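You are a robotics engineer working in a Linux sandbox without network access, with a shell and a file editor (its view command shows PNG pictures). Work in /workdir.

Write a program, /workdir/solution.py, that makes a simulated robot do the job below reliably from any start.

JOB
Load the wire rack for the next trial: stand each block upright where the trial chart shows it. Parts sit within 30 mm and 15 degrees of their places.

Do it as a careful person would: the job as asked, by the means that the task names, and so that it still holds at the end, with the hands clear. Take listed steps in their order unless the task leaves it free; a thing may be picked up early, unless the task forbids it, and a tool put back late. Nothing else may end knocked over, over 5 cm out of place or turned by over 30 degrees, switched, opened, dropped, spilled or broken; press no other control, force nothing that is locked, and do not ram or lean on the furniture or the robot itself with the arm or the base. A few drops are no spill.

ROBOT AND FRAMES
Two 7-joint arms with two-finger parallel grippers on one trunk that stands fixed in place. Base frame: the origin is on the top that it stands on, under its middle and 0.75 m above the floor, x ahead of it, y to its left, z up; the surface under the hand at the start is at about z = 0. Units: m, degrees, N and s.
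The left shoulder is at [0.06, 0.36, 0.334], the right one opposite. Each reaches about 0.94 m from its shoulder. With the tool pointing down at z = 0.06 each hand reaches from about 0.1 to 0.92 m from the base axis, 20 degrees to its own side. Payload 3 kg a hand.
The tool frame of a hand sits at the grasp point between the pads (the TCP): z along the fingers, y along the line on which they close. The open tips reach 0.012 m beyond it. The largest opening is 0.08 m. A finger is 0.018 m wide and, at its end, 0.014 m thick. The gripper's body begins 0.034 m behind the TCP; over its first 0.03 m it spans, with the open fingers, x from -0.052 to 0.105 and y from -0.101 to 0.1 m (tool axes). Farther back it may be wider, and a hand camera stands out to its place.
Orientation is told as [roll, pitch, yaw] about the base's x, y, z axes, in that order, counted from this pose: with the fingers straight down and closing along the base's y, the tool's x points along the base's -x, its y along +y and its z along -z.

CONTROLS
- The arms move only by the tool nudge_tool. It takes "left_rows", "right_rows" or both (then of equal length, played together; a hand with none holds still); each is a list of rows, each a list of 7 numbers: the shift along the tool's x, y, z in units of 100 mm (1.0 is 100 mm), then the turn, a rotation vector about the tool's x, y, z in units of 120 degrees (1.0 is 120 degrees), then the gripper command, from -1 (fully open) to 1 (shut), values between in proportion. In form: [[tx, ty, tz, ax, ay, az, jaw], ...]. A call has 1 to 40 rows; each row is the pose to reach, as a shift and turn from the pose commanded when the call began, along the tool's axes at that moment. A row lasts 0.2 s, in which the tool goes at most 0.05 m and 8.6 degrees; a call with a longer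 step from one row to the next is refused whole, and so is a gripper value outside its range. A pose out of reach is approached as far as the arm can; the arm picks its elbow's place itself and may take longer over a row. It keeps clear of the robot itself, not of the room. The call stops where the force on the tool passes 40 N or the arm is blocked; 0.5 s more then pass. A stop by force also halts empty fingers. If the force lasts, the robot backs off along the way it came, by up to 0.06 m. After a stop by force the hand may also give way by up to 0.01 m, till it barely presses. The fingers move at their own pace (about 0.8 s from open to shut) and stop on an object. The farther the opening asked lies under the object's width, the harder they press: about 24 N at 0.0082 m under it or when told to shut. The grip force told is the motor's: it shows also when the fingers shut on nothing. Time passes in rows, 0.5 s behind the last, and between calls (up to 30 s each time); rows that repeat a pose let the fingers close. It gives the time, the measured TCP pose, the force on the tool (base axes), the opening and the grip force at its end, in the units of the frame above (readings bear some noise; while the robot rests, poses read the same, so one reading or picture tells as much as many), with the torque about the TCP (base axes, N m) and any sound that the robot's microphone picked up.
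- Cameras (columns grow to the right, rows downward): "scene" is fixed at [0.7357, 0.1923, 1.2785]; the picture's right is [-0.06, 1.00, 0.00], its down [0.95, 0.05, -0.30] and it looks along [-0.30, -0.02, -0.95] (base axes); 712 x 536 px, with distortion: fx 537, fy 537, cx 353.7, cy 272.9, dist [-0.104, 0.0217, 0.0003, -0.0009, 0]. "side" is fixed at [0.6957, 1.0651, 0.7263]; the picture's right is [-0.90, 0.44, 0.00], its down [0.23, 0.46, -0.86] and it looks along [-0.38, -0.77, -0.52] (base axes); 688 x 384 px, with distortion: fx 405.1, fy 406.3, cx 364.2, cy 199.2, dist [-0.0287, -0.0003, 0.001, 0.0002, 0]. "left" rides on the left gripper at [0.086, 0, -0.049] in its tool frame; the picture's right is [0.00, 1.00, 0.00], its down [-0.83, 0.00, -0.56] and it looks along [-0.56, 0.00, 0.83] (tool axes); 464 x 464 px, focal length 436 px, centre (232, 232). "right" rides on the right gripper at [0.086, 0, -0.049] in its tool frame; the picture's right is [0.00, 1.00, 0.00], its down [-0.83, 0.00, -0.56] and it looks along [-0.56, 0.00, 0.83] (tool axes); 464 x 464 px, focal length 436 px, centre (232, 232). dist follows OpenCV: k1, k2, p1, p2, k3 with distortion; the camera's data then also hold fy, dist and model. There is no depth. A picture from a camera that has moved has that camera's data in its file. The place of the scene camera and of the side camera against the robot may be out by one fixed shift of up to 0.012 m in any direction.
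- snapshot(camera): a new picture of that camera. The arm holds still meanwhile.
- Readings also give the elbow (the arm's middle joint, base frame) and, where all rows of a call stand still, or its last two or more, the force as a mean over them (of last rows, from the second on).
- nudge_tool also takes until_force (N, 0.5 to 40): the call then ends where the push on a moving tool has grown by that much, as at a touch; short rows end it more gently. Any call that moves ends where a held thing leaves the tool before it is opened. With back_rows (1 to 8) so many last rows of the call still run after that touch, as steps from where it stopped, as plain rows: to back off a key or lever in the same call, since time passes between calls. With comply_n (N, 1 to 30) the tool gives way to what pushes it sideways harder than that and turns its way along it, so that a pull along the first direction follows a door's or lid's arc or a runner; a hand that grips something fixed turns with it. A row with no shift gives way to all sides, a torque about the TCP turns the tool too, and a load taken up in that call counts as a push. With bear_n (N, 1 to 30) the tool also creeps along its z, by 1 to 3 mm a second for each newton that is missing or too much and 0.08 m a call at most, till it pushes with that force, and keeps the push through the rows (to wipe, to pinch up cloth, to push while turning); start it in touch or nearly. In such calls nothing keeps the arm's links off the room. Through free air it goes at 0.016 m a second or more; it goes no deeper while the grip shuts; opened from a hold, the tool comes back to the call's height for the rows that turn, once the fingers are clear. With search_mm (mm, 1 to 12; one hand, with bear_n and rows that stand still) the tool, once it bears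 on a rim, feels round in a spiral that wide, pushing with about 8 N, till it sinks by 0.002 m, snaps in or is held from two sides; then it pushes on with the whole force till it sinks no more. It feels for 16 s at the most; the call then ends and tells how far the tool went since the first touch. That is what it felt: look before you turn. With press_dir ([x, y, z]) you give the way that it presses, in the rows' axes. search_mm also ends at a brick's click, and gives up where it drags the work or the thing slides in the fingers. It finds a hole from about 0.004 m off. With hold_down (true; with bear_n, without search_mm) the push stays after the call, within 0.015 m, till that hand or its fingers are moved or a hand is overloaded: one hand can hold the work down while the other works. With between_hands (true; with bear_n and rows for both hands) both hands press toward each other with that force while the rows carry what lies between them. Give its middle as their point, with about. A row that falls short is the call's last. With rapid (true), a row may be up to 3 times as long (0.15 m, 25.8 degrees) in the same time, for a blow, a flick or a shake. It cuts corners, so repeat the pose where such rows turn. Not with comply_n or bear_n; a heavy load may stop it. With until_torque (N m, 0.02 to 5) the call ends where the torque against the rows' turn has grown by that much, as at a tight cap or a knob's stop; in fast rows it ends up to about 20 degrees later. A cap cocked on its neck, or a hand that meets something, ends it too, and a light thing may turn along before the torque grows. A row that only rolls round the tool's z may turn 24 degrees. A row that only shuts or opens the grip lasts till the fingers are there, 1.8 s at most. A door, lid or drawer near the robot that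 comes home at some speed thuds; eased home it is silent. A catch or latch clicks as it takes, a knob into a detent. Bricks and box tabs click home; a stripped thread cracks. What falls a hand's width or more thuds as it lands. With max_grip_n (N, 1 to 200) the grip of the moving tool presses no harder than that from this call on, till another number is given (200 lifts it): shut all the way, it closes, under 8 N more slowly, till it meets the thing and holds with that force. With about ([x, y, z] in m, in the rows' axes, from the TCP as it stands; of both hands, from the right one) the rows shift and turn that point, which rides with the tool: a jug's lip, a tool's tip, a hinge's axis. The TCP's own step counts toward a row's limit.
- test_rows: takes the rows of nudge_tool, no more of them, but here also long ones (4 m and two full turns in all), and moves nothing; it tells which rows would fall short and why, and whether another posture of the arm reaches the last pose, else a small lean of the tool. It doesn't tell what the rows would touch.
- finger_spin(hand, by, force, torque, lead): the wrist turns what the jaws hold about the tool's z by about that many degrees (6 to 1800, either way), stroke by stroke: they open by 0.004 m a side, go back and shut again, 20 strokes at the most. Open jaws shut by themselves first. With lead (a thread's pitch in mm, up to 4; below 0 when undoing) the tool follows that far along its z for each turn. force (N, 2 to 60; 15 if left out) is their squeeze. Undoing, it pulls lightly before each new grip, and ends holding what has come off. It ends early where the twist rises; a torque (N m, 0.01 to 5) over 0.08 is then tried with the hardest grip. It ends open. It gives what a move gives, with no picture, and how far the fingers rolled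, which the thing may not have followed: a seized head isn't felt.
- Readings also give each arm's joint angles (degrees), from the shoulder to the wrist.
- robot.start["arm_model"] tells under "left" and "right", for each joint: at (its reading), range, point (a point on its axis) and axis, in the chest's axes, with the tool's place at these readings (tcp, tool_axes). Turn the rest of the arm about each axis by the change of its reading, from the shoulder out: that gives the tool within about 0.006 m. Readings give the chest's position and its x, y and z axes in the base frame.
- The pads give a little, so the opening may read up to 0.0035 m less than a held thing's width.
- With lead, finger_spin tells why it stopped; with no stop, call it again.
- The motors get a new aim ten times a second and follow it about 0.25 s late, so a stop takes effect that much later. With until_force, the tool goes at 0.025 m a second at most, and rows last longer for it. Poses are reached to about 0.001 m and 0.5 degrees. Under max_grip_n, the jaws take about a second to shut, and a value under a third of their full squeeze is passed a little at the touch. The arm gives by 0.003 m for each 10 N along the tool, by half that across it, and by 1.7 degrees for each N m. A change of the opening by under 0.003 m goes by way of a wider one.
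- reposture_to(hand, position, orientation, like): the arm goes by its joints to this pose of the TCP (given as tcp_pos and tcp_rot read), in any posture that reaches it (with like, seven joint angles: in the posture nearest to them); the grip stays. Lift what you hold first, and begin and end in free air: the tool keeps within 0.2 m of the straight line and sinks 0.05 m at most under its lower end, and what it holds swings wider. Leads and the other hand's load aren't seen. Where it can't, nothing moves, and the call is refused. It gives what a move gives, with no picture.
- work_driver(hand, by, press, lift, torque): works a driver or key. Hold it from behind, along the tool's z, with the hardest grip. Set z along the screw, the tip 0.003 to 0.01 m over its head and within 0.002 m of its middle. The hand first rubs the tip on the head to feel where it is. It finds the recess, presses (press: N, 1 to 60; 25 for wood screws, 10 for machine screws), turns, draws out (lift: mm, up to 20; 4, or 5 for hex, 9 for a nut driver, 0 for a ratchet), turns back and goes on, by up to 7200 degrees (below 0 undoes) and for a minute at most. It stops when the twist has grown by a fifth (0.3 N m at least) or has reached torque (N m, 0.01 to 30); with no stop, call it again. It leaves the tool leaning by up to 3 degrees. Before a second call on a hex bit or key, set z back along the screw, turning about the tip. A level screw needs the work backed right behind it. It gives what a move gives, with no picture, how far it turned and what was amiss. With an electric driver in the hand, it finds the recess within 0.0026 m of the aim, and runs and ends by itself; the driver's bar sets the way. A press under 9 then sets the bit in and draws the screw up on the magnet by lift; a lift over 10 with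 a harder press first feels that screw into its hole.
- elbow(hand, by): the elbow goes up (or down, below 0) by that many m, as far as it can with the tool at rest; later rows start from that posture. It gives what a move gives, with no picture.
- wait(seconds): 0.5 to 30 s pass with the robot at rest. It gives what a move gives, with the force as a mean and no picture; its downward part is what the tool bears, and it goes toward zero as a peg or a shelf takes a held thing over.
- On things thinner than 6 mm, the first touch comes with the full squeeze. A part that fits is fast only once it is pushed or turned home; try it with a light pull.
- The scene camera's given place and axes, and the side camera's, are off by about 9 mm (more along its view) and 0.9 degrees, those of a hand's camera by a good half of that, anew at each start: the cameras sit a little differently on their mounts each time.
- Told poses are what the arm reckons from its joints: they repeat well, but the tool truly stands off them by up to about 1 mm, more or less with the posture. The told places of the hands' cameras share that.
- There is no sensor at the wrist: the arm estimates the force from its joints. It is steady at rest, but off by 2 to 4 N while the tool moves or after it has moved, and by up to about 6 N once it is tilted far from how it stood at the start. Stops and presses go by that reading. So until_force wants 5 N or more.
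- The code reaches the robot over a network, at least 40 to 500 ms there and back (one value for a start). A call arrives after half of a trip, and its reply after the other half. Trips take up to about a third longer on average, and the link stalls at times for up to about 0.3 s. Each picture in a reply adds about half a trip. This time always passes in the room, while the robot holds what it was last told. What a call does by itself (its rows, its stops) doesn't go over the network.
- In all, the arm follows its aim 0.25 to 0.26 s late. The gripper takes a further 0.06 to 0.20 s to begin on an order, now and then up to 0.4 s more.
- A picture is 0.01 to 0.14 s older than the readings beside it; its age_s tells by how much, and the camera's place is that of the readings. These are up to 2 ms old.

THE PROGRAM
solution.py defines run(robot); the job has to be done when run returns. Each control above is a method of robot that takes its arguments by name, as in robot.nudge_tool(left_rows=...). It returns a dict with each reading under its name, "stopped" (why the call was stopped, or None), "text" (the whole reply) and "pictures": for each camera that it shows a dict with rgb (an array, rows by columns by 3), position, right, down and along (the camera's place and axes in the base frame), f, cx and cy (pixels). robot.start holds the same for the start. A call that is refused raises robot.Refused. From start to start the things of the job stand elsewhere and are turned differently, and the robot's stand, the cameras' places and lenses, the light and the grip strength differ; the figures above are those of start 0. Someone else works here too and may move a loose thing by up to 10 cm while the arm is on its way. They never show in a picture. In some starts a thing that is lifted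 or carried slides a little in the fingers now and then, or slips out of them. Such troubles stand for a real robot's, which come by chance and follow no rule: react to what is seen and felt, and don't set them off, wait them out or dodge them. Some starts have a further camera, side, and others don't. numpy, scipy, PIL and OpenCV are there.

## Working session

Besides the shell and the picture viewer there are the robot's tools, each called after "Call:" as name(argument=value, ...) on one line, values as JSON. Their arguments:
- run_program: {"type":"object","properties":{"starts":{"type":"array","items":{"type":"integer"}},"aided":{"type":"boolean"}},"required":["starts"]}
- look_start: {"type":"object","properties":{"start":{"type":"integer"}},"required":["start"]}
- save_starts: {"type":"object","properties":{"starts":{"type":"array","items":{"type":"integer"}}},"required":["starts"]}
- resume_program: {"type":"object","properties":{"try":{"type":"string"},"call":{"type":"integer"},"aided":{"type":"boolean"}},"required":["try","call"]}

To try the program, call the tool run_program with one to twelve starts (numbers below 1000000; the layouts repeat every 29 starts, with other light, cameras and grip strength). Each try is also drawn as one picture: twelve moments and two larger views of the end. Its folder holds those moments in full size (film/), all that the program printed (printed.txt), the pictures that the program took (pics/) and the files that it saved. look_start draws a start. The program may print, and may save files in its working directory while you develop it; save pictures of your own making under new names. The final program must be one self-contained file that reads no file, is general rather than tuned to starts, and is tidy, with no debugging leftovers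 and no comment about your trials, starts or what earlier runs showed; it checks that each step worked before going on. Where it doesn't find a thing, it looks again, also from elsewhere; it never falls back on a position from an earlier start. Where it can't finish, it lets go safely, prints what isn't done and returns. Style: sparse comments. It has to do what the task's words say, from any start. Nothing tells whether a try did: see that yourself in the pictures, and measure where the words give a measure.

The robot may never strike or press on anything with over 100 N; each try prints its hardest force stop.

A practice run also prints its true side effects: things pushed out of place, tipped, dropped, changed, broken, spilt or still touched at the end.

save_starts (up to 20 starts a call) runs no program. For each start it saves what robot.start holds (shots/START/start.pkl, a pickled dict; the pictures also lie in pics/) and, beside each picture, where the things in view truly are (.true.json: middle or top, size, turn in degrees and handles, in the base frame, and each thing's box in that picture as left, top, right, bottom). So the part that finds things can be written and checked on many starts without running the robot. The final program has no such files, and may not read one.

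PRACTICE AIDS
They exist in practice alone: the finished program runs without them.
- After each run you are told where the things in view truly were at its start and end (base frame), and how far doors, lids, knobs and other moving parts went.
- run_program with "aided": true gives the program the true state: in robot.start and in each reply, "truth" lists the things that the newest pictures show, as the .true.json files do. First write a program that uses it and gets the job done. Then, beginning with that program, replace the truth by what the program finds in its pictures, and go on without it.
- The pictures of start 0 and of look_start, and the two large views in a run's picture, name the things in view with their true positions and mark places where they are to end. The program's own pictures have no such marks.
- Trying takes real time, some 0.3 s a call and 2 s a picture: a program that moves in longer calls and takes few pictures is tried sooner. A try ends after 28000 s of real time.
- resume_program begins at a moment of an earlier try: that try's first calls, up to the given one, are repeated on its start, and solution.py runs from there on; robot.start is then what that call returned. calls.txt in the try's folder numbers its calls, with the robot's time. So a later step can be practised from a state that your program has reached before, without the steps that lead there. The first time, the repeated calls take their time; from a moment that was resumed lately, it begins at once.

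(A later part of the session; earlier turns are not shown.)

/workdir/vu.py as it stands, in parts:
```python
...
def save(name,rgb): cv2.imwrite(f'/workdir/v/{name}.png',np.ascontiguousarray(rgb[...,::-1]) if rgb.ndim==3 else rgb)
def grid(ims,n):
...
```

```bash
cd /workdir && ls -la . src runs && cat src/a_geo.py src/b_arm.py
```

```text
.:
total 88
drwxr-xr-x  9 agent agent 4096 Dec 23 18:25 .
drwxr-xr-x 22 root  root  4096 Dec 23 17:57 ..
drwxr-xr-x  2 agent agent 4096 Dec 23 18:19 __pycache__
-rw-r--r--  1 agent agent 2127 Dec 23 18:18 base.py
-rw-r--r--  1 agent agent 1767 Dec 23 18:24 dev.py
-rw-r--r--  1 agent agent 3138 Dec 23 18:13 kin.py
drwxr-xr-x  2 agent agent 4096 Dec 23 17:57 pics
drwxr-xr-x 11 agent agent 4096 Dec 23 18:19 runs
drwxr-xr-x 31 agent agent 4096 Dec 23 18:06 shots
-rw-r--r--  1 agent agent  589 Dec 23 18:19 solution.py
drwxr-xr-x  2 agent agent 4096 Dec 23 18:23 src
drwxr-xr-x  3 agent agent 4096 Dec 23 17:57 start0
-rw-r--r--  1 agent agent  305 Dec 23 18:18 survey_poses.py
-rw-r--r--  1 agent agent 1570 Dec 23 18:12 t1.py
-rw-r--r--  1 agent agent  734 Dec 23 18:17 t2.py
-rw-r--r--  1 agent agent  866 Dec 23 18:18 t3.py
-rw-r--r--  1 agent agent 1079 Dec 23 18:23 t4.py
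-rw-r--r--  1 agent agent  538 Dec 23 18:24 t5.py
-rw-r--r--  1 agent agent 1052 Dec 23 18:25 t6.py
-rw-r--r--  1 agent agent 1537 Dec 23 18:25 t7.py
drwxr-xr-x  2 agent agent 4096 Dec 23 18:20 v
-rw-r--r--  1 agent agent  622 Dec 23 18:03 vu.py

runs:
total 44
drwxr-xr-x 11 agent agent 4096 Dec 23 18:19 .
drwxr-xr-x  9 agent agent 4096 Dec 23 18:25 ..
drwxr-xr-x  3 agent agent 4096 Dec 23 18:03 002_start4
drwxr-xr-x  4 agent agent 4096 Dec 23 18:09 004_start0
drwxr-xr-x  4 agent agent 4096 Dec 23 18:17 005_start0
drwxr-xr-x  4 agent agent 4096 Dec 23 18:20 006_start0
drwxr-xr-x  4 agent agent 4096 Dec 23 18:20 006_start11
drwxr-xr-x  4 agent agent 4096 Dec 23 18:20 006_start13
drwxr-xr-x  4 agent agent 4096 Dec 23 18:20 006_start3
drwxr-xr-x  4 agent agent 4096 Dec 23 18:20 006_start5
drwxr-xr-x  4 agent agent 4096 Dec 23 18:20 006_start9

src:
total 32
drwxr-xr-x 2 agent agent  4096 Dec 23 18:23 .
drwxr-xr-x 9 agent agent  4096 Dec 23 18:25 ..
-rw-r--r-- 1 agent agent  2778 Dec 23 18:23 a_geo.py
-rw-r--r-- 1 agent agent  4035 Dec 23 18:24 b_arm.py
-rw-r--r-- 1 agent agent 12581 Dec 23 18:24 c_see.py
"""Loads the wire rack with the blocks as the trial chart shows them."""
import itertools
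import time

import cv2
import numpy as np
from scipy.optimize import linear_sum_assignment
from scipy.spatial.transform import Rotation

UP = np.array([0.0, 0.0, 1.0])
TOOL_DOWN = np.diag([-1.0, 1.0, -1.0])
BLOCK_HALF = np.array([0.0278, 0.0278, 0.0515])
CORNERS = np.array(list(itertools.product((-1, 1), repeat=3)), float)
EDGES = np.array([(a, b) for a, b in itertools.combinations(range(8), 2) if a ^ b in (1, 2, 4)])
EDGE_SIDES = (CORNERS[EDGES[:, 0]] + CORNERS[EDGES[:, 1]]) / 2


def dot(a, b):
    return (a * b).sum(-1)


def norm(v):
    return np.sqrt(dot(v, v))


def unit(v):
    return v / (norm(v)[..., None] + 1e-12)


def turn(axes, degrees):
    return Rotation.from_euler(axes, degrees, degrees=True).as_matrix()


def from_rotvec(v):
    return Rotation.from_rotvec(v).as_matrix()


def to_rotvec(R):
    return Rotation.from_matrix(R).as_rotvec()


def rotate(R, v):
    return (R @ v[..., None])[..., 0]


def inverse(R):
    return np.swapaxes(R, -1, -2)


class Box:
    def __init__(self, centre, axes=np.eye(3), half=BLOCK_HALF):
        self.centre = np.array(centre, float)
        self.axes = np.array(axes, float)
        self.half = np.array(half, float)

    def corners(self):
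        return self.world(CORNERS * self.half)

    def world(self, local):
        return self.centre + np.asarray(local) @ self.axes.T

    def local(self, world):
        return (np.asarray(world) - self.centre) @ self.axes

    def part(self, low, high):
        low, high = np.array(low), np.array(high)
        return Box(self.world((low + high) / 2), self.axes, abs(high - low) / 2)


def span(low, high):
    return Box((0, 0, 0)).part(low, high)


def stack(boxes):
    return (np.array([b.centre for b in boxes]), np.array([b.axes for b in boxes]),
            np.array([b.half for b in boxes]))


def box_gap(c1, R1, h1, c2, R2, h2):
    """Widest separating-axis gap between pairs of boxes; below 0 where they overlap."""
    R = inverse(R1) @ R2
    t = rotate(inverse(R1), c2 - c1)
    A = abs(R)
    gap = np.maximum((abs(t) - h1 - rotate(A, h2)).max(-1),
                     (abs(rotate(inverse(R), t)) - h2 - rotate(inverse(A), h1)).max(-1))
    i, j = [1, 2, 0], [2, 0, 1]
    reach = (h1[..., i, None] * A[..., j, :] + h1[..., j, None] * A[..., i, :]
             + h2[..., None, i] * A[..., j] + h2[..., None, j] * A[..., i])
    apart = abs(t[..., j, None] * R[..., i, :] - t[..., i, None] * R[..., j, :]) - reach
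    length = np.sqrt(np.maximum(1 - R * R, 1e-4))
    return np.maximum(gap, np.where(length > 0.05, apart / length, -1).max((-1, -2)))


def gap_between(a, b):
    return float(box_gap(a.centre, a.axes, a.half, b.centre, b.axes, b.half))


UPPER, FORE, CROOK, WRIST, TOOL = 0.316, 0.384, 0.0825, 0.088, 0.207
CHAIN = [(0, 0, 0), (0, -1, 0), (0, 1, UPPER), (CROOK, 1, 0), (-CROOK, -1, FORE), (0, 1, 0), (WRIST, 1, 0)]
# link, centre in that link's frame, radius
LINK_BALLS = np.array([
    (1, 0, 0, 0.06, 0.068), (1, 0, 0, -0.06, 0.068), (1, 0, -0.08, 0.035, 0.066), (1, 0, -0.15, 0, 0.064),
    (2, 0, 0, -0.10, 0.062), (2, 0.035, 0.025, -0.055, 0.062), (2, 0.0825, 0.055, 0, 0.06),
    (3, 0, 0, 0.055, 0.06), (3, -0.04, 0.045, 0.03, 0.062), (3, -0.0825, 0.10, 0, 0.061),
    (4, 0, 0, -0.225, 0.06), (4, 0, 0.045, -0.18, 0.05), (4, 0, 0.075, -0.135, 0.038),
    (4, 0, 0.085, -0.09, 0.038), (4, 0, 0.088, -0.045, 0.042), (4, 0, 0.08, 0, 0.056),
    (5, 0, 0, -0.02, 0.053), (5, 0, 0, 0.015, 0.052), (5, 0.045, 0.015, 0.005, 0.052),
    (5, 0.088, 0.05, 0, 0.05), (5, 0.088, 0.015, 0, 0.05), (5, 0.088, -0.015, 0, 0.048),
    (5, 0.088, -0.045, 0, 0.047), (5, 0.088, -0.075, 0, 0.046)])
BALL_LINKS, BALL_RADII = LINK_BALLS[:, 0].astype(int), LINK_BALLS[:, 4]
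HAND_BOXES = [span((-0.023, -0.101, -0.104), (0.023, 0.101, -0.034)),
              span((-0.052, -0.017, -0.088), (-0.02, 0.017, -0.047)),
              span((0.02, -0.014, -0.095), (0.06, 0.014, -0.055)),
              span((0.06, -0.016, -0.078), (0.106, 0.016, -0.038))]
CAMERA_AT = np.array([0.086, 0, -0.049])
CAMERA_LEAN = 34.1
OPEN = 0.08


def finger_boxes(opening):
    return [box for s in (-1, 1) for box in (
        span((-0.009, s * opening / 2, -0.012), (0.009, s * (opening / 2 + 0.015), 0.012)),
        span((-0.011, s * opening / 2, -0.034), (0.011, s * (opening / 2 + 0.027), -0.012)))]


class Arm:
    """Kinematics of one arm. Postures are in radians, with the same signs for both arms."""

    def __init__(self, name, start):
        self.name = name
        self.side = 1 if name == "left" else -1
        model = start["arm_model"][name]
        self.shoulder = np.array(start["chest position"]) + model["point"][0]
        self.signs = np.array([-self.side, 1, -self.side, -1, -self.side, -1, -self.side])
        limits = self.posture(np.array(model["range"]).T)
        self.low, self.high = limits.min(0), limits.max(0)
        self.ball_centres = LINK_BALLS[:, 1:4].copy()
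        self.ball_centres[np.arange(len(LINK_BALLS)), np.where(BALL_LINKS % 2, 2, 1)] *= -self.side
        self.boxes = HAND_BOXES + [span((-0.033, 0, -0.142), (0.033, self.side * 0.092, -0.104))]

    def posture(self, reading):
        return np.radians(np.asarray(reading) * self.signs + [0, 0, 0, 0, 0, 180, 0])

    def reading(self, q):
        return (np.degrees(q) - [0, 0, 0, 0, 0, 180, 0]) * self.signs

    def frames(self, q):
        """Origins and axes of the seven links and the tool, for an array of postures."""
        x, y, z = (np.broadcast_to(v, q.shape[:-1] + (3,)) for v in np.eye(3))
        p, origins, axes = self.shoulder, [], []
        cos, sin = np.cos(q), np.sin(q)
        for i, (ahead, twist, along) in enumerate(CHAIN):
            if twist:
                y, z = twist * z, -twist * y
            p = p + ahead * x + along * z
            c, s = cos[..., i:i + 1], sin[..., i:i + 1]
            x, y = c * x + s * y, c * y - s * x
            origins.append(p)
            axes.append(np.stack([x, y, z], -1))
        origins.append(p + TOOL * z)
        axes.append(np.stack([-x, -y, z], -1))
        return np.stack(origins, -2), np.stack(axes, -3)

    def tool(self, q):
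        origins, axes = self.frames(q)
        return origins[..., 7, :], axes[..., 7, :, :]

    def balls(self, q):
        origins, axes = self.frames(q)
        return origins[..., BALL_LINKS, :] + rotate(axes[..., BALL_LINKS, :, :], self.ball_centres)

    def hand(self, p, R, opening):
        return [Box(p + R @ b.centre, R, b.half) for b in self.boxes + finger_boxes(opening)]

    def column(self):
        x, y, z = self.shoulder
        return [span((x - 0.07, y - 0.07, 0), (x + 0.075, y + 0.07, 0.2)),
                span((x - 0.16, y - 0.098, 0), (x + 0.02, y + 0.098, 0.1))]
```

```bash
cd /workdir && cat src/c_see.py
```

```text
class View:
    """One picture with its camera, edge maps and the depth of the robot's own parts."""

    def __init__(self, camera, picture, mount, balls=(), boxes=()):
        self.camera, self.mount = camera, mount
        self.focal = np.array([picture["f"], picture.get("fy", picture["f"])])
        self.middle = np.array([picture["cx"], picture["cy"]]) - 0.5
        self.origin = np.array(picture["position"], float)
        self.told_axes = np.array([picture["right"], picture["down"], picture["along"]], float).T
        rgb = np.ascontiguousarray(picture["rgb"])
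        if "dist" in picture:
            K = np.array([[self.focal[0], 0, self.middle[0]], [0, self.focal[1], self.middle[1]], [0, 0, 1]])
            rgb = cv2.undistort(rgb, K, np.array(picture["dist"], float))
        self.rgb = rgb.astype(np.float32)
        self.size = np.array(rgb.shape[1::-1])
        self.log = cv2.GaussianBlur(np.log(self.rgb + 25), (0, 0), 0.9)
        gx, gy = (cv2.Sobel(self.log, cv2.CV_32F, *d) / 8 for d in ((1, 0), (0, 1)))
        xx, yy, xy = dot(gx, gx), dot(gy, gy), dot(gx, gy)
        floor = max(0.009 ** 2, 4 * float(np.percentile(xx + yy, 30)))
        self.grain = np.dstack([xx - yy, 2 * xy, xx + yy]) / (xx + yy + floor)[..., None]
        self.robot_depth = np.full(rgb.shape[:2], 9, np.float32)
        self.paint(self.robot_depth, balls, boxes)

    def pose(self):
        return self.origin + self.told_axes @ self.mount[:3], self.told_axes @ from_rotvec(self.mount[3:])

    def project(self, points):
        origin, axes = self.pose()
        seen = (points - origin) @ axes
        depth = seen[..., 2]
        return seen[..., :2] / np.maximum(depth, 0.01)[..., None] * self.focal + self.middle, depth

    def rays(self, pixels):
        flat = (pixels - self.middle) / self.focal
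        return np.concatenate([flat, np.ones_like(flat[..., :1])], -1) @ self.pose()[1].T

    def paint(self, depth_map, balls=(), boxes=(), grow=3):
        shapes = []
        for centre, radius in balls:
            ring = np.linspace(0, 2 * np.pi, 16, endpoint=False)[:, None]
            ray = centre - self.pose()[0]
            if norm(ray) > 1.2 * radius:
                a = unit(np.cross(ray, (0.3, 0.9, 0.1)))
                shapes.append(centre + radius * (np.cos(ring) * a + np.sin(ring) * np.cross(unit(ray), a)))
        for points in shapes + [b.corners() for b in boxes]:
            pixels, depth = self.project(points)
            if depth.min() > 0.01:
                hull = cv2.convexHull(np.clip(pixels, -5000, 5000).round().astype(np.int32))
                mask = np.zeros(depth_map.shape, np.uint8)
                cv2.fillConvexPoly(mask, hull, 1)
                cv2.polylines(mask, [hull], True, 1, 2 * grow)
                np.minimum(depth_map, depth.mean(), out=depth_map, where=mask > 0)
        return depth_map

    def index(self, pixels):
        whole = np.clip(pixels + 0.5, 0, self.size - 1).astype(np.int32)
        return whole[..., 1], whole[..., 0]

    def open_at(self, pixels, depth, depth_map=None, border=2):
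        depth_map = self.robot_depth if depth_map is None else depth_map
        inside = ((pixels >= border) & (pixels < self.size - 1 - border)).all(-1)
        return inside & (depth > 0.03) & (depth < depth_map[self.index(pixels)])

    def sees(self, points, others=()):
        free = self.open_at(*self.project(points))
        origin = self.pose()[0]
        for box in others:
            start = box.local(origin)
            ray = box.local(points) - start + 1e-12
            ends = np.stack([(-box.half - 0.002 - start) / ray, (box.half + 0.002 - start) / ray])
            near, far = ends.min(0).max(-1), ends.max(0).min(-1)
            free &= (near > far) | (near > 1) | (far < 0)
        return free

    def sample(self, image, pixels):
        flat = np.asarray(pixels, np.float32).reshape(-1, pixels.shape[-2], 2)
        values = cv2.remap(image, flat, None, cv2.INTER_LINEAR, borderMode=cv2.BORDER_REPLICATE)
        return values.reshape(pixels.shape[:-1] + image.shape[2:])


def faces_seen(eye, half):
    """For each edge of a box, how many of its two faces look toward an eye given in the box's frame."""
    return ((eye[..., None, :] * EDGE_SIDES > half) & (EDGE_SIDES != 0)).sum(-1)


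class Outliner:
    """Scores box poses by how well their edges lie along the edges of some pictures."""

    def __init__(self, views, blur, known=()):
        self.layers = [(view, cv2.GaussianBlur(view.grain, (0, 0), blur),
                        view.paint(view.robot_depth.copy(), boxes=known, grow=2)) for view in views]

    def score(self, centres, axes, half=BLOCK_HALF, marks=(0.25, 0.75)):
        total, weight = np.zeros(len(centres)), np.zeros(len(centres))
        offsets = (CORNERS * half) @ axes.T
        for view, grain, depth_map in self.layers:
            pixel, depth = view.project(centres)
            near = np.flatnonzero((depth > 0.06) & (abs(pixel - view.middle) < view.size * 0.55).all(-1))
            corners = view.project(centres[near, None] + offsets)[0].astype(np.float32)
            a = corners[:, EDGES[:, 0]]
            d = corners[:, EDGES[:, 1]] - a
            square = dot(d, d) + 1e-6
            cos2, sin2 = (d[..., 1] ** 2 - d[..., 0] ** 2) / square, -2 * d[..., 0] * d[..., 1] / square
            faces = faces_seen((view.pose()[0] - centres[near]) @ axes, half)
            worth = np.array([0, 1, 0.5])[faces] * np.minimum(np.sqrt(square) / 25, 1) / (7 * len(marks))
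            for t in marks:
                at = a + t * d
                w = worth * view.open_at(at, depth[near, None] - 0.02, depth_map)
                g = grain[view.index(at)]
                total[near] += dot(w, g[..., 0] * cos2 + g[..., 1] * sin2)
                weight[near] += w.sum(-1)
        return total / (weight + 0.5)


def edge_matches(view, box, others, reach):
    """Points on a box's visible edges, the edges' normals in the picture, and how far off the real edges lie."""
    corners = box.corners()
    faces = faces_seen(box.local(view.pose()[0]), box.half)
    edges = EDGES[faces > 0]
    t = np.linspace(0.12, 0.88, 15).reshape(3, 5)[None, :, :, None]
    points = corners[edges[:, 0], None, None] * (1 - t) + corners[edges[:, 1], None, None] * t
    pixels, depth = view.project(points)
    run = pixels[:, -1, -1] - pixels[:, 0, 0]
    normal = np.repeat(unit(run)[:, None, ::-1] * (1, -1), 3, 1)
    use = view.sees(points, others).all(-1) & (norm(run) > 7)[:, None]
    outer = np.repeat((faces[faces > 0] == 1)[:, None], 3, 1)[use]
    points, pixels, normal, depth = points[use][:, 2], pixels[use], normal[use], depth[use][:, 2]
    if not len(points):
        return None
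    scale = np.maximum(view.focal[0] / depth / 1100, 1)[:, None]
    steps = np.linspace(-reach - 1, reach + 1, int(4 * reach) + 5)
    across = pixels[:, :, None] + (scale * steps)[:, None, :, None] * normal[:, None, None]
    profile = view.sample(view.log, across).mean(1)
    slope = norm(profile[:, 3:] - profile[:, :-3]) / 1.5
    steps = (steps[3:] + steps[:-3]) / 2
    peaks = (slope[:, 1:-1] >= slope[:, :-2]) & (slope[:, 1:-1] >= slope[:, 2:])
    merit = peaks * np.sqrt(slope[:, 1:-1]) / (1 + 1.5 * (steps[1:-1] / reach) ** 2)
    row, k = np.arange(len(points)), merit.argmax(1) + 1
    before, top, after = slope[row, k - 1], slope[row, k], slope[row, k + 1]
    shift = steps[k] + 0.25 * np.clip((after - before) / (2 * top - before - after + 1e-9), -1, 1)
    trust = peaks.any(1) * top ** 2 / (top ** 2 + 0.012 ** 2)
    return points, normal, shift, scale[:, 0], trust, np.where(outer, 1, 0.35)


def refine(views, boxes, others=(), reaches=(5, 3, 2, 2), mounts=None, loose=False):
    """Fits resting boxes (and, if given, the cameras' mounts) to the pictures' edges.

    Returns for each box the share of its outline that was found and the amount of it in view."""
    names = list(mounts or ())
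    count = 9 * len(boxes) + 6 * len(names)
    for reach in reaches:
        H, g = np.zeros((count, count)), np.zeros(count)
        found, shown = np.zeros(len(boxes)), np.zeros(len(boxes))
        for i, box in enumerate(boxes):
            own = np.arange(9 * i, 9 * i + 9)
            near = [b for b in [*boxes, *others] if b is not box and norm(b.centre - box.centre) < 0.25]
            for view in views:
                pixel, depth = view.project(box.centre)
                if depth < 0.05 or (abs(pixel - view.middle) > view.size * 0.6).any():
                    continue
                match = edge_matches(view, box, near, reach)
                if match is None:
                    continue
                points, normal, shift, scale, trust, worth = match
                origin, axes = view.pose()
                seen = (points - origin) @ axes
                lever = normal * view.focal / (seen[:, 2] * scale)[:, None]
                by_seen = np.column_stack([lever, -dot(lever, seen[:, :2]) / seen[:, 2]])
                by_point = by_seen @ axes.T
                J = [by_point, np.cross(points - box.centre, by_point),
                     by_point @ box.axes * box.local(points) / box.half]
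                columns = own
                if view.camera in names:
                    J += [-by_seen, np.cross(by_seen, seen)]
                    columns = np.r_[own, 9 * len(boxes) + 6 * names.index(view.camera) + np.arange(6)]
                J = np.hstack(J)
                w = trust * worth / (1 + (shift / (0.4 * reach)) ** 2) * 0.5
                H[np.ix_(columns, columns)] += (J.T * w) @ J
                g[columns] += J.T @ (w * shift)
                found[i] += (worth * trust / (1 + (shift / 1.4) ** 4)).sum()
                shown[i] += worth.sum()
            J, miss = box.priors(loose)
            H[np.ix_(own, own)] += J.T @ J + np.diag(np.repeat([0.02, 0.3, 0.02], 3) ** -2.0)
            g[own] += J.T @ miss
        for k, name in enumerate(names):
            own = 9 * len(boxes) + 6 * k + np.arange(6)
            stiff = np.repeat([0.004, 0.007] if name in SIDES else [0.012, 0.015], 3) ** -2.0
            H[own, own] += stiff
            g[own] -= stiff * mounts[name]
        step = np.linalg.solve(H, g)
        for box, d in zip(boxes, step[:9 * len(boxes)].reshape(-1, 9)):
            box.centre, box.axes, box.half = box.centre + d[:3], from_rotvec(d[3:6]) @ box.axes, box.half + d[6:]
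        for name, d in zip(names, step[9 * len(boxes):].reshape(-1, 6)):
            mounts[name] += d
    return found / (shown + 1e-9), shown / 20


class Block(Box):
    """A block and the level that it rests on: a frame whose xy plane is the table or a shelf."""

    def __init__(self, centre, axes, level, half=BLOCK_HALF):
        super().__init__(centre, axes, half)
        self.level = level

    def priors(self, loose):
        up = self.level.axes[:, 2]
        k = abs(up @ self.axes).argmax()
        standing = self.axes[:, k] * np.sign(up @ self.axes[:, k])
        J, miss = np.zeros((6, 9)), np.zeros(6)
        J[0, :3], J[0, 6 + k], miss[0] = up, -1, self.half[k] - self.level.local(self.centre)[2]
        J[1:3, 3:6] = self.level.axes[:, :2].T
        miss[1:3] = J[1:3, 3:6] @ np.cross(standing, up)
        J[3:, 6:], miss[3:] = np.eye(3), BLOCK_HALF - self.half
        slack = np.array([0.02, 0.3, 0.3, 2e-4, 2e-4, 2e-4] if loose else [3e-4, 0.003, 0.003, 0.001, 0.001, 0.0015])
        return J / slack[:, None], miss / slack


SIDES = ("left", "right")
TABLE = Box((0, 0, 0))


def resting_poses(level, lying):
    """The height of a resting block's middle and the turns to try for it."""
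    if lying:
        return BLOCK_HALF[0], [level.axes @ turn("yz", (90, a)) for a in range(0, 180, 12)]
    return BLOCK_HALF[2], [level.axes @ turn("z", a) for a in range(0, 90, 13)]


def propose(outliner, level, spots, lying, most):
    """The best block poses on a level, one for each place, among the given spots (level xy)."""
    height, turns = resting_poses(level, lying)
    centres = level.world(np.column_stack([spots, np.full(len(spots), height)]))
    scores = np.array([outliner.score(centres, axes) for axes in turns])
    best, blocks = scores.max(0), []
    while len(blocks) < most and best.max() > 0.15:
        i = best.argmax()
        blocks.append(Block(centres[i], turns[scores[:, i].argmax()], level))
        blocks[-1].first = best[i]
        best[norm(centres - centres[i]) < 0.03] = 0
    return blocks


def grid_points(low, high, step):
    return np.array(list(itertools.product(*(np.arange(a, b, step) for a, b in zip(low, high)))))
```

```bash
cd /workdir && cat kin.py dev.py vu.py base.py survey_poses.py solution.py
```

```text
import numpy as np
from scipy.spatial.transform import Rotation as Rot
UPPER, FORE, CROOK, WRIST, TOOL = 0.316, 0.384, 0.0825, 0.088, 0.207
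LO=np.radians([-164,-99,-164,-174,-164,1,-119]); HI=np.radians([164,99,164,-6,164,213,209])
def dot(a,b): return (a*b).sum(-1)
class Arm:
    def __init__(s,name):
        s.name=name; m=1 if name=='right' else -1
        s.S=np.array([0.06,-0.36*m,0.334]); s.sign=np.array([m,1,m,-1,m,-1,m]); s.off=np.array([0,0,0,0,0,180,0])
        rng=np.array([[-164.0, 164.0], [-99.0, 99.0], [-164.0, 164.0], [6.0, 174.0], [-164.0, 164.0], [-33.0, 179.0], [-209.0, 119.0]])
        e=s.q(rng.T); s.lo,s.hi=e.min(0),e.max(0)
    def q(s,r): return np.radians(np.asarray(r)*s.sign+s.off)
    def reading(s,q): return (np.degrees(q)-s.off)*s.sign
    def frames(s,q):
        q=np.atleast_2d(q); n=len(q)
        x,y,z=(np.tile(v,(n,1)) for v in np.eye(3)); p=np.tile(s.S,(n,1)); P=[];R=[]
        for i,(a,tw,d) in enumerate([(0,0,0),(0,-1,0),(0,1,UPPER),(CROOK,1,0),(-CROOK,-1,FORE),(0,1,0),(WRIST,1,0)]):
            if tw: y,z=tw*z,-tw*y
            p=p+a*x+d*z
            c,sn=np.cos(q[:,i:i+1]),np.sin(q[:,i:i+1])
            x,y=c*x+sn*y,c*y-sn*x
            P.append(p); R.append(np.stack([x,y,z],-1))
        P.append(p+TOOL*z); R.append(np.stack([-x,-y,z],-1))
        return np.stack(P,1),np.stack(R,1)
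    def fk(s,q):
        P,R=s.frames(q); return P[0,7],R[0,7]
    def jac(s,q):
        P,R=s.frames(q); z=R[:,:7,:,2]
        return np.concatenate([np.cross(z,P[:,7:]-P[:,:7]),z],-1).transpose(0,2,1),P[:,7],R[:,7]
    def ik(s,p,R,n=110):
        q7=np.linspace(s.lo[6],s.hi[6],n)
        x6=-np.outer(np.cos(q7),R[:,0])+np.outer(np.sin(q7),R[:,1]); y6=np.tile(-R[:,2],(n,1)); z6=np.cross(x6,y6)
        V=p-TOOL*R[:,2]-WRIST*x6-s.S
        a,b=np.hypot(UPPER,CROOK),np.hypot(FORE,CROOK)
        with np.errstate(invalid='ignore'):
            q4=np.arccos((a*a+b*b-dot(V,V))/(2*a*b))-np.pi-np.arctan(CROOK/UPPER)-np.arctan(CROOK/FORE)
            c,sn=np.cos(q4),np.sin(q4)
            vx=-CROOK+CROOK*c+UPPER*sn; vy=FORE-CROOK*sn+UPPER*c
            out=[]
            for br in (1,-1):
                q6=(np.arctan2(dot(V,x6),dot(V,y6))+br*np.arccos(vy/np.hypot(dot(V,x6),dot(V,y6))))%(2*np.pi)
                y4=np.sin(q6)[:,None]*x6+np.cos(q6)[:,None]*y6
                x4=(V-vy[:,None]*y4)/vx[:,None]; z4=np.cross(x4,y4)
                q5=np.arctan2(dot(z6,x4),dot(z6,z4))
                x3=c[:,None]*x4-sn[:,None]*y4; z3=sn[:,None]*x4+c[:,None]*y4; y3=-z4
                for m in (1,-1):
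                    out.append(np.stack([np.arctan2(m*z3[:,1],m*z3[:,0]),m*np.arccos(z3[:,2]),np.arctan2(m*y3[:,2],-m*x3[:,2]),q4,q5,q6,q7],-1))
            Q=np.concatenate(out)
            return Q[((Q>=s.lo)&(Q<=s.hi)).all(1)]
if __name__=='__main__':
    from base import *
    A=Arm('left'); q=A.q([33.4, -98.8, -32.7, 173.7, -37.3, 76.0, 9.6]); p,R=A.fk(q); print(p,torpy(R))
    p=np.array([0.5,0.2,0.3]);R=tool(0,60)
    Q=A.ik(p,R); P,RR=A.frames(Q); print(len(Q),abs(P[:,7]-p).max(),abs(RR[:,7]-R).max())
    np.set_printoptions(precision=0,suppress=True); print(A.reading(Q)[::3])
import glob,os,sys
for _f in sorted(glob.glob('/workdir/src/*.py')): exec(compile(open(_f).read(),_f,'exec'))
from vu import load,truth,save,grid,pickle,json
np.set_printoptions(precision=4,suppress=True,linewidth=170)
def views_of(path,s,scene=False):
    S=pickle.load(open(path,'rb')); d=load(s%29); arms=[Arm(h,d) for h in SIDES]
    mounts={c:np.zeros(6) for c in('left','right','scene')}; V=[]
    for c,r in S:
        if c=='scene' and not scene: continue
        st=r['state']; balls=[];boxes=[]
        for A in arms:
            q=A.posture(st[A.name+'_joint angles']); balls+=list(zip(A.balls(q),BALL_RADII)); boxes+=A.hand(*A.tool(q),st[A.name+'_finger_gap'])+A.column()
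        V.append(View(c,r['pictures'][c],mounts[c],balls,boxes))
    return V,mounts
def true_blocks(s):
    return [Block(t['centre'],turn('z',t['yaw']),TABLE,np.array(t['size'])/2) for t in truth(s%29) if t['name']=='block']
def draw(v,boxes,fx=1,lines=()):
    im=cv2.resize(v.rgb.astype(np.uint8),None,fx=fx,fy=fx,interpolation=cv2.INTER_CUBIC)
    def px(p): return tuple((((p+0.5)*fx-0.5)*16).round().astype(int).tolist())
    for b in boxes:
        u,d=v.project(b.corners()); f=faces_seen(b.local(v.pose()[0]),b.half)
        if d.min()>0.02:
            for i,j in EDGES[f>0]: cv2.line(im,px(u[i]),px(u[j]),(255,0,255),1,cv2.LINE_AA,4)
    for L in lines:
        u,d=v.project(np.array(L))
        for i in range(len(u)-1):
            if d[i:i+2].min()>0.02: cv2.line(im,px(u[i]),px(u[i+1]),(255,0,0),1,cv2.LINE_AA,4)
    return im
def yaw_of(b): return np.degrees(np.arctan2(b.axes[1,0],b.axes[0,0]))
def compare(b,T):
    k=np.argmin([norm(t.centre-b.centre) for t in T]); t=T[k]
    return k,((b.centre-t.centre)*1000).round(1),round((yaw_of(b)-yaw_of(t)+45)%90-45,1)
import cv2, numpy as np, pickle, json
def load(s): return pickle.load(open(f'/workdir/shots/{s}/start.pkl','rb'))
def truth(s):
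    return json.load(open(f'/workdir/shots/{s}/pics/000_scene.true.json'))['things']
def save(name,rgb): cv2.imwrite(f'/workdir/v/{name}.png',np.ascontiguousarray(rgb[...,::-1]) if rgb.ndim==3 else rgb)
def grid(ims,n):
    h=max(i.shape[0] for i in ims); w=max(i.shape[1] for i in ims)
    r=(len(ims)+n-1)//n
    o=np.zeros((r*h,n*w,3),np.uint8)
    for k,i in enumerate(ims):
        if i.ndim==2: i=np.dstack([i]*3)
        o[k//n*h:k//n*h+i.shape[0],k%n*w:k%n*w+i.shape[1]]=i
    return o
import numpy as np, pickle, os
from scipy.spatial.transform import Rotation as Rot
R0=np.diag([-1.,1,-1])
def rpy(r): return Rot.from_euler('xyz',r,degrees=True).as_matrix()@R0
def torpy(R): return Rot.from_matrix(R@R0).as_euler('xyz',degrees=True)
def tool(heading,tilt,roll=0):
    return Rot.from_euler('z',heading,degrees=True).as_matrix()@Rot.from_euler('y',-tilt,degrees=True).as_matrix()@R0@Rot.from_euler('z',roll,degrees=True).as_matrix()
class Bot:
    def __init__(s,robot):
        s.r=robot; s.last=robot.start; s.jaw={'left':-1,'right':-1}; s.shots=[]
    def pose(s,h): return np.array(s.last[h+'_tcp_pos']),rpy(s.last[h+'_tcp_rot'])
    def rows(s,h,way,step=0.04,turn=7):
        p0,Q0=s.pose(h); p,Q=p0,Q0; out=[]
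        for p1,Q1 in way:
            p1=np.array(p1,float); rv=Rot.from_matrix(Q.T@Q1).as_rotvec()
            n=max(1,int(np.ceil(max(np.linalg.norm(p1-p)/step,np.degrees(np.linalg.norm(rv))/turn))))
            for t in np.arange(1,n+1)/n:
                Qt=Q@Rot.from_rotvec(rv*t).as_matrix()
                out.append([*(Q0.T@(p+(p1-p)*t-p0)*10),*(Rot.from_matrix(Q0.T@Qt).as_rotvec(degrees=True)/120),s.jaw[h]])
            p,Q=p1,Q1
        return [[float(x) for x in r] for r in out]
    def go(s,h,way,step=0.04,turn=7,**k):
        s.last=s.r.nudge_tool(**{h+'_rows':s.rows(h,way,step,turn)},**k)
        print(h,s.last['stopped'],s.last[h+'_tcp_pos'],s.last[h+'_tcp_rot'],s.last[h+'_joint angles'],list(s.last['pictures']))
        return s.last
    def snap(s,c):
        r=s.r.snapshot(camera=c); s.shots.append((c,r)); return r
    def dump(s,n='shots.pkl'): pickle.dump(s.shots,open(n,'wb'))
CAM=np.array([0.086,0,-0.049])
def campose(c,heading,look):
    R=tool(heading,look-34.1); return np.array(c)-R@CAM,R
def both(b,wl,wr,**k):
    L=b.rows('left',wl,0.048,8.4); Rr=b.rows('right',wr,0.048,8.4); n=max(len(L),len(Rr))
    L+=[L[-1]]*(n-len(L)); Rr+=[Rr[-1]]*(n-len(Rr))
    b.last=b.r.nudge_tool(left_rows=L,right_rows=Rr,**k)
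    print(b.last['stopped'],[(np.round(np.linalg.norm(b.pose(h)[0]-w[-1][0]),4),b.last[h+'_joint angles']) for h,w in(('left',wl),('right',wr))])
from base import *
SEQ=[((0.30,0.55,0.70),0,0),((0.30,0.35,0.70),0,0),((0.30,0.15,0.70),0,0),((0.24,0.2,0.70),0,28),((0.24,0.45,0.70),-20,28),((0.28,0.55,0.68),-90,30),((0.28,0.25,0.68),80,30)]
def poses(h):
    m=1 if h=='left' else -1
    return [campose((c[0],m*c[1],c[2]),m*hd,lk) for c,hd,lk in SEQ]
import sys,os,time
sys.path.insert(0,'/workdir')
from survey_poses import *
def run(robot):
    t=time.time()
    b=Bot(robot); P={h:poses(h) for h in('left','right')}
    up={h:(b.pose(h)[0]+[0,0,np.clip(0.62-b.pose(h)[0][2],0,0.1)],b.pose(h)[1]) for h in P}
    for i in range(len(SEQ)):
        both(b,*[([up[h]] if i==0 else [])+[P[h][i]] for h in P])
        for h in P:
            r=b.snap(h); r['state']={k:v for k,v in b.last.items() if k!='pictures'}
        if i==0: b.snap('scene')['state']={k:v for k,v in b.last.items() if k!='pictures'}
    b.dump(); print(t,time.time()-t)
```

```bash
cd /workdir && cat t5.py t6.py t7.py t3.py; ls v; ls runs/004_start0/pics runs/006_start0/pics
```

```text
from dev import *
for s in map(int,sys.argv[1:]):
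    t=time.time(); V,M=views_of(f'runs/006_start{s}/shots.pkl',s); T=true_blocks(s); t1=time.time()
    B=propose(Outliner(V,2.5),TABLE,grid_points((0,-0.7),(0.65,0.9),0.007),False,20); t2=time.time()
    print(s,t1-t,t2-t1)
    top=B[:7]
    f,n=refine(V,top,reaches=(8,7,6,5,4,3,2,2),mounts={k:M[k] for k in SIDES}); print(time.time()-t2,M)
    for b in B:
        f,n=refine(V,[b],reaches=(6,4,3,2,2)); print(round(b.first,2),f.round(2),n.round(1),compare(b,T),(b.half*2000).round(1))
from dev import *
from scipy.optimize import minimize
def calibrated(s):
    V,M=views_of(f'runs/006_start{s}/shots.pkl',s); T=[t for t in true_blocks(s) if t.centre[2]<0.1]
    refine(V,T,reaches=(9,8,7,6,5,4,3,2,2),mounts={k:M[k] for k in SIDES}); return V,M
Y={0:.201,9:.001,13:.051,5:.301,3:.001,11:.401}
def model(P,y0):
    F=Box((0.523,y0,0.24),turn('yz',(P['tilt'],P['yaw']))); L=[]
    for m in(-1,1): L.append([(P['px'],m*P['py']+P['dy'],-0.24),(P['px'],m*P['py']+P['dy'],0.244)])
    for k in range(3):
        z=P[f'z{k}']; r=P[f'r{k}']
        L.append([(P['fx'],-P['py'],z),(P['fx'],P['py'],z)])
        L.append([(P['bx'],-0.2,r),(P['bx'],0.2,r)])
        for m in(-1,1): L.append([(-0.04,m*P['ry']+P['dy'],r),(0.045,m*P['ry']+P['dy'],r)])
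    return [F.world(np.array(l)) for l in L]
P=dict(tilt=4,yaw=1,px=-0.061,py=0.2495,dy=0,fx=-0.061,bx=0.062,ry=0.228,z0=-0.238,z1=-0.032,z2=0.175,r0=-0.175,r1=0.033,r2=0.24)
if __name__=='__main__':
    V,M=calibrated(9)
    save('a',grid([draw(V[i],[],2,model(P,Y[9])) for i in (6,8,10,11)],2))
from t6 import *
D={s:calibrated(s)[0] for s in Y}
V=D[9]
def ray(v,u): return v.pose()[0],unit(v.rays((np.array(u,float)+.5)/2-.5))
def tri(rs):
    A=sum(np.eye(3)-np.outer(d,d) for o,d in rs); b=sum((np.eye(3)-np.outer(d,d))@o for o,d in rs); return np.linalg.solve(A,b)
for a,b in [((232,1568),(1628,1622)),((234,1616),(1632,1575)),((150,1605),(1715,1608)),((25,1600),(1845,1610))]:
    print(tri([ray(V[10],(a[0],a[1]-928)),ray(V[11],(b[0]-928,b[1]-928))]))
for v,u in ((V[10],(5,1745-928)),(V[11],(1790-928,1700-928))):
    o,d=ray(v,u); print('pole',o-d*o[1]/d[1])
rad=[.004,.004]+[.0015,.0025,.0025,.0025]*3
G={s:[cv2.GaussianBlur(v.grain,(0,0),0.7) for v in D[s]] for s in D}
def score(P):
    tot=0
    for s in D:
        L=np.array(model(P,Y[s])); t=np.linspace(.03,.97,24)[None,:,None]; pts=L[:,:1]*(1-t)+L[:,1:]*t
        for v,g in zip(D[s],G[s]):
            u,z=v.project(pts); u2,_=v.project(pts+0.001*unit(L[:,1:]-L[:,:1])); d=unit(u2-u); n=d[...,::-1]*(1,-1)
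            w=v.open_at(u,z)*np.array([1,1]+[1,1,.3,.3]*3)[:,None]
            for m in(-1,1):
                e=v.sample(g,u+m*n*(np.array(rad)[:,None]*436/np.maximum(z,.05))[...,None])
                tot+=(w*(e[...,0]*(n[...,0]**2-n[...,1]**2)+e[...,1]*2*n[...,0]*n[...,1])).sum()
    return tot
print(score(P))
for it in range(4):
    for k in P:
        st=(0.1 if k in('tilt','yaw') else 0.0006)
        c=[P[k]+st*i for i in range(-4,5)]; P[k]=c[np.argmax([score({**P,k:x}) for x in c])]
    print(round(score(P)),{k:round(x,4) for k,x in P.items()})
from vu import *
from survey_poses import *
from kin import *
np.set_printoptions(precision=0,suppress=True,linewidth=160)
def track(A,q,p1,R1,n=20):
    p0,Q0=A.fk(q); rv=Rot.from_matrix(Q0.T@R1).as_rotvec(); m=9
    for t in np.arange(1,n+1)/n:
        p=p0+(p1-p0)*t; R=Q0@Rot.from_rotvec(rv*t).as_matrix()
        for _ in range(3):
            J,pc,Rc=A.jac(q); J=J[0]
            e=np.r_[p-pc[0],Rot.from_matrix(R@Rc[0].T).as_rotvec()]
            q=q+(J.T@np.linalg.solve(J@J.T+1e-5*np.eye(6),e))
        m=min(m,(q-A.lo).min(),(A.hi-q).min())
    return q,m
for s in (0,3,17):
    d=load(s)
    for h in ('left','right'):
        A=Arm(h); q=A.q(d[h+'_joint angles']); p,R=A.fk(q); p[2]=0.62
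        for p,R in [(p,R)]+poses(h):
            q,m=track(A,q,p,R); print(s,h,p*1000,A.reading(q),np.degrees(m).round(),(np.linalg.norm(A.fk(q)[0]-p)*1000).round())
a.png
b.png
c.png
d.png
s13.png
s9.png
runs/004_start0/pics:
000_left.json
000_left.png
000_right.json
000_right.png
000_scene.json
000_scene.png
000_side.json
000_side.png
002_right.json
002_right.png
005_right.json
005_right.png
009_right.json
009_right.png
012_right.json
012_right.png
014_left.json
014_left.png
016_left.json
016_left.png
019_left.json
019_left.png
020_side.json
020_side.png
021_scene.json
021_scene.png

runs/006_start0/pics:
000_left.json
000_left.png
000_right.json
000_right.png
000_scene.json
000_scene.png
000_side.json
000_side.png
002_left.json
002_left.png
003_right.json
003_right.png
005_scene.json
005_scene.png
007_left.json
007_left.png
008_right.json
008_right.png
011_left.json
011_left.png
012_right.json
012_right.png
014_left.json
014_left.png
015_right.json
015_right.png
018_left.json
018_left.png
019_right.json
019_right.png
021_left.json
021_left.png
022_right.json
022_right.png
026_left.json
026_left.png
027_right.json
027_right.png
```

View /workdir/start0/pics/000_side.png

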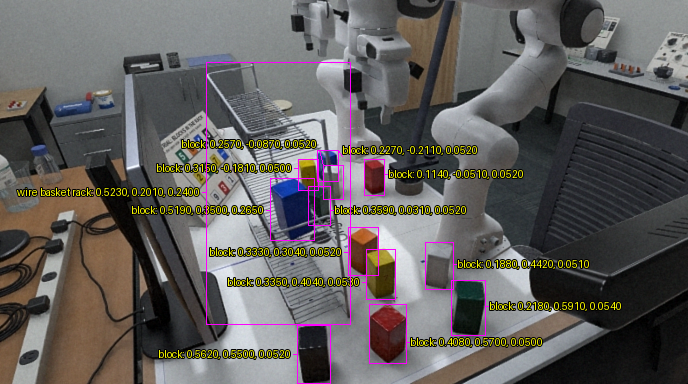

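View /workdir/start0/pics/000_scene.png

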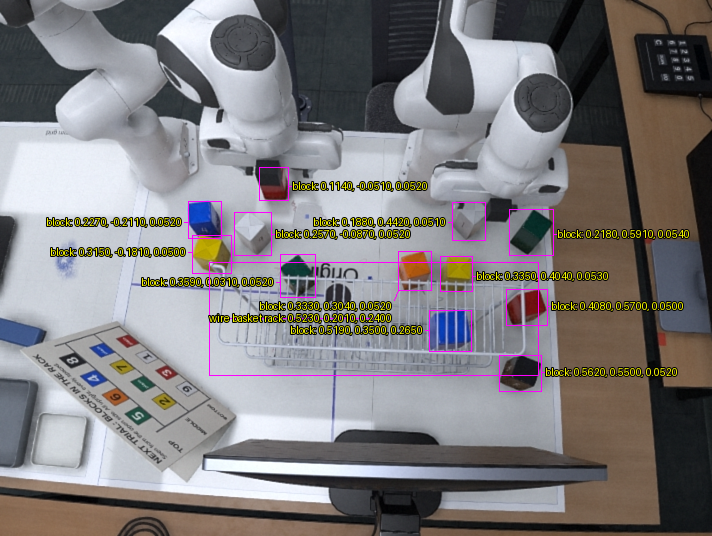

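```bash
cd /workdir && python -c "
from vu import *
ims=[cv2.imread(f'runs/004_start0/pics/{n}.png')[::-1,::-1,::-1] for n in ['002_right','005_right','009_right','012_right','014_left','016_left','019_left']]
save('a',grid(ims,4))
ims=[cv2.imread(f'runs/006_start11/pics/{n}.png')[::-1,::-1,::-1] for n in ['002_left','007_left','011_left','014_left','018_left','021_left','026_left','003_right','008_right','012_right','015_right','019_right','022_right','027_right']] if __import__('os').path.exists('runs/006_start11/pics/021_left.png') else []
import glob
ims=[cv2.imread(f)[::-1,::-1,::-1] for f in sorted(glob.glob('runs/006_start11/pics/0*_left.png'))[1:]+sorted(glob.glob('runs/006_start11/pics/0*_right.png'))[1:]]
save('b',grid(ims,4))
"
```

```text
[ WARN:0@0.262] global loadsave.cpp:275 findDecoder imread_('runs/006_start11/pics/003_right.png'): can't open/read file: check file path/integrity
Traceback (most recent call last):
  File "<string>", line 5, in <module>
    ims=[cv2.imread(f'runs/006_start11/pics/{n}.png')[::-1,::-1,::-1] for n in ['002_left','007_left','011_left','014_left','018_left','021_left','026_left','003_right','008_right','012_right','015_right','019_right','022_right','027_right']] if __import__('os').path.exists('runs/006_start11/pics/021_left.png') else []
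         ~~~~~~~~~~~~~~~~~~~~~~~~~~~~~~~~~~~~~~~~~~~~^^^^^^^^^^^^^^^^
TypeError: 'NoneType' object is not subscriptable
```

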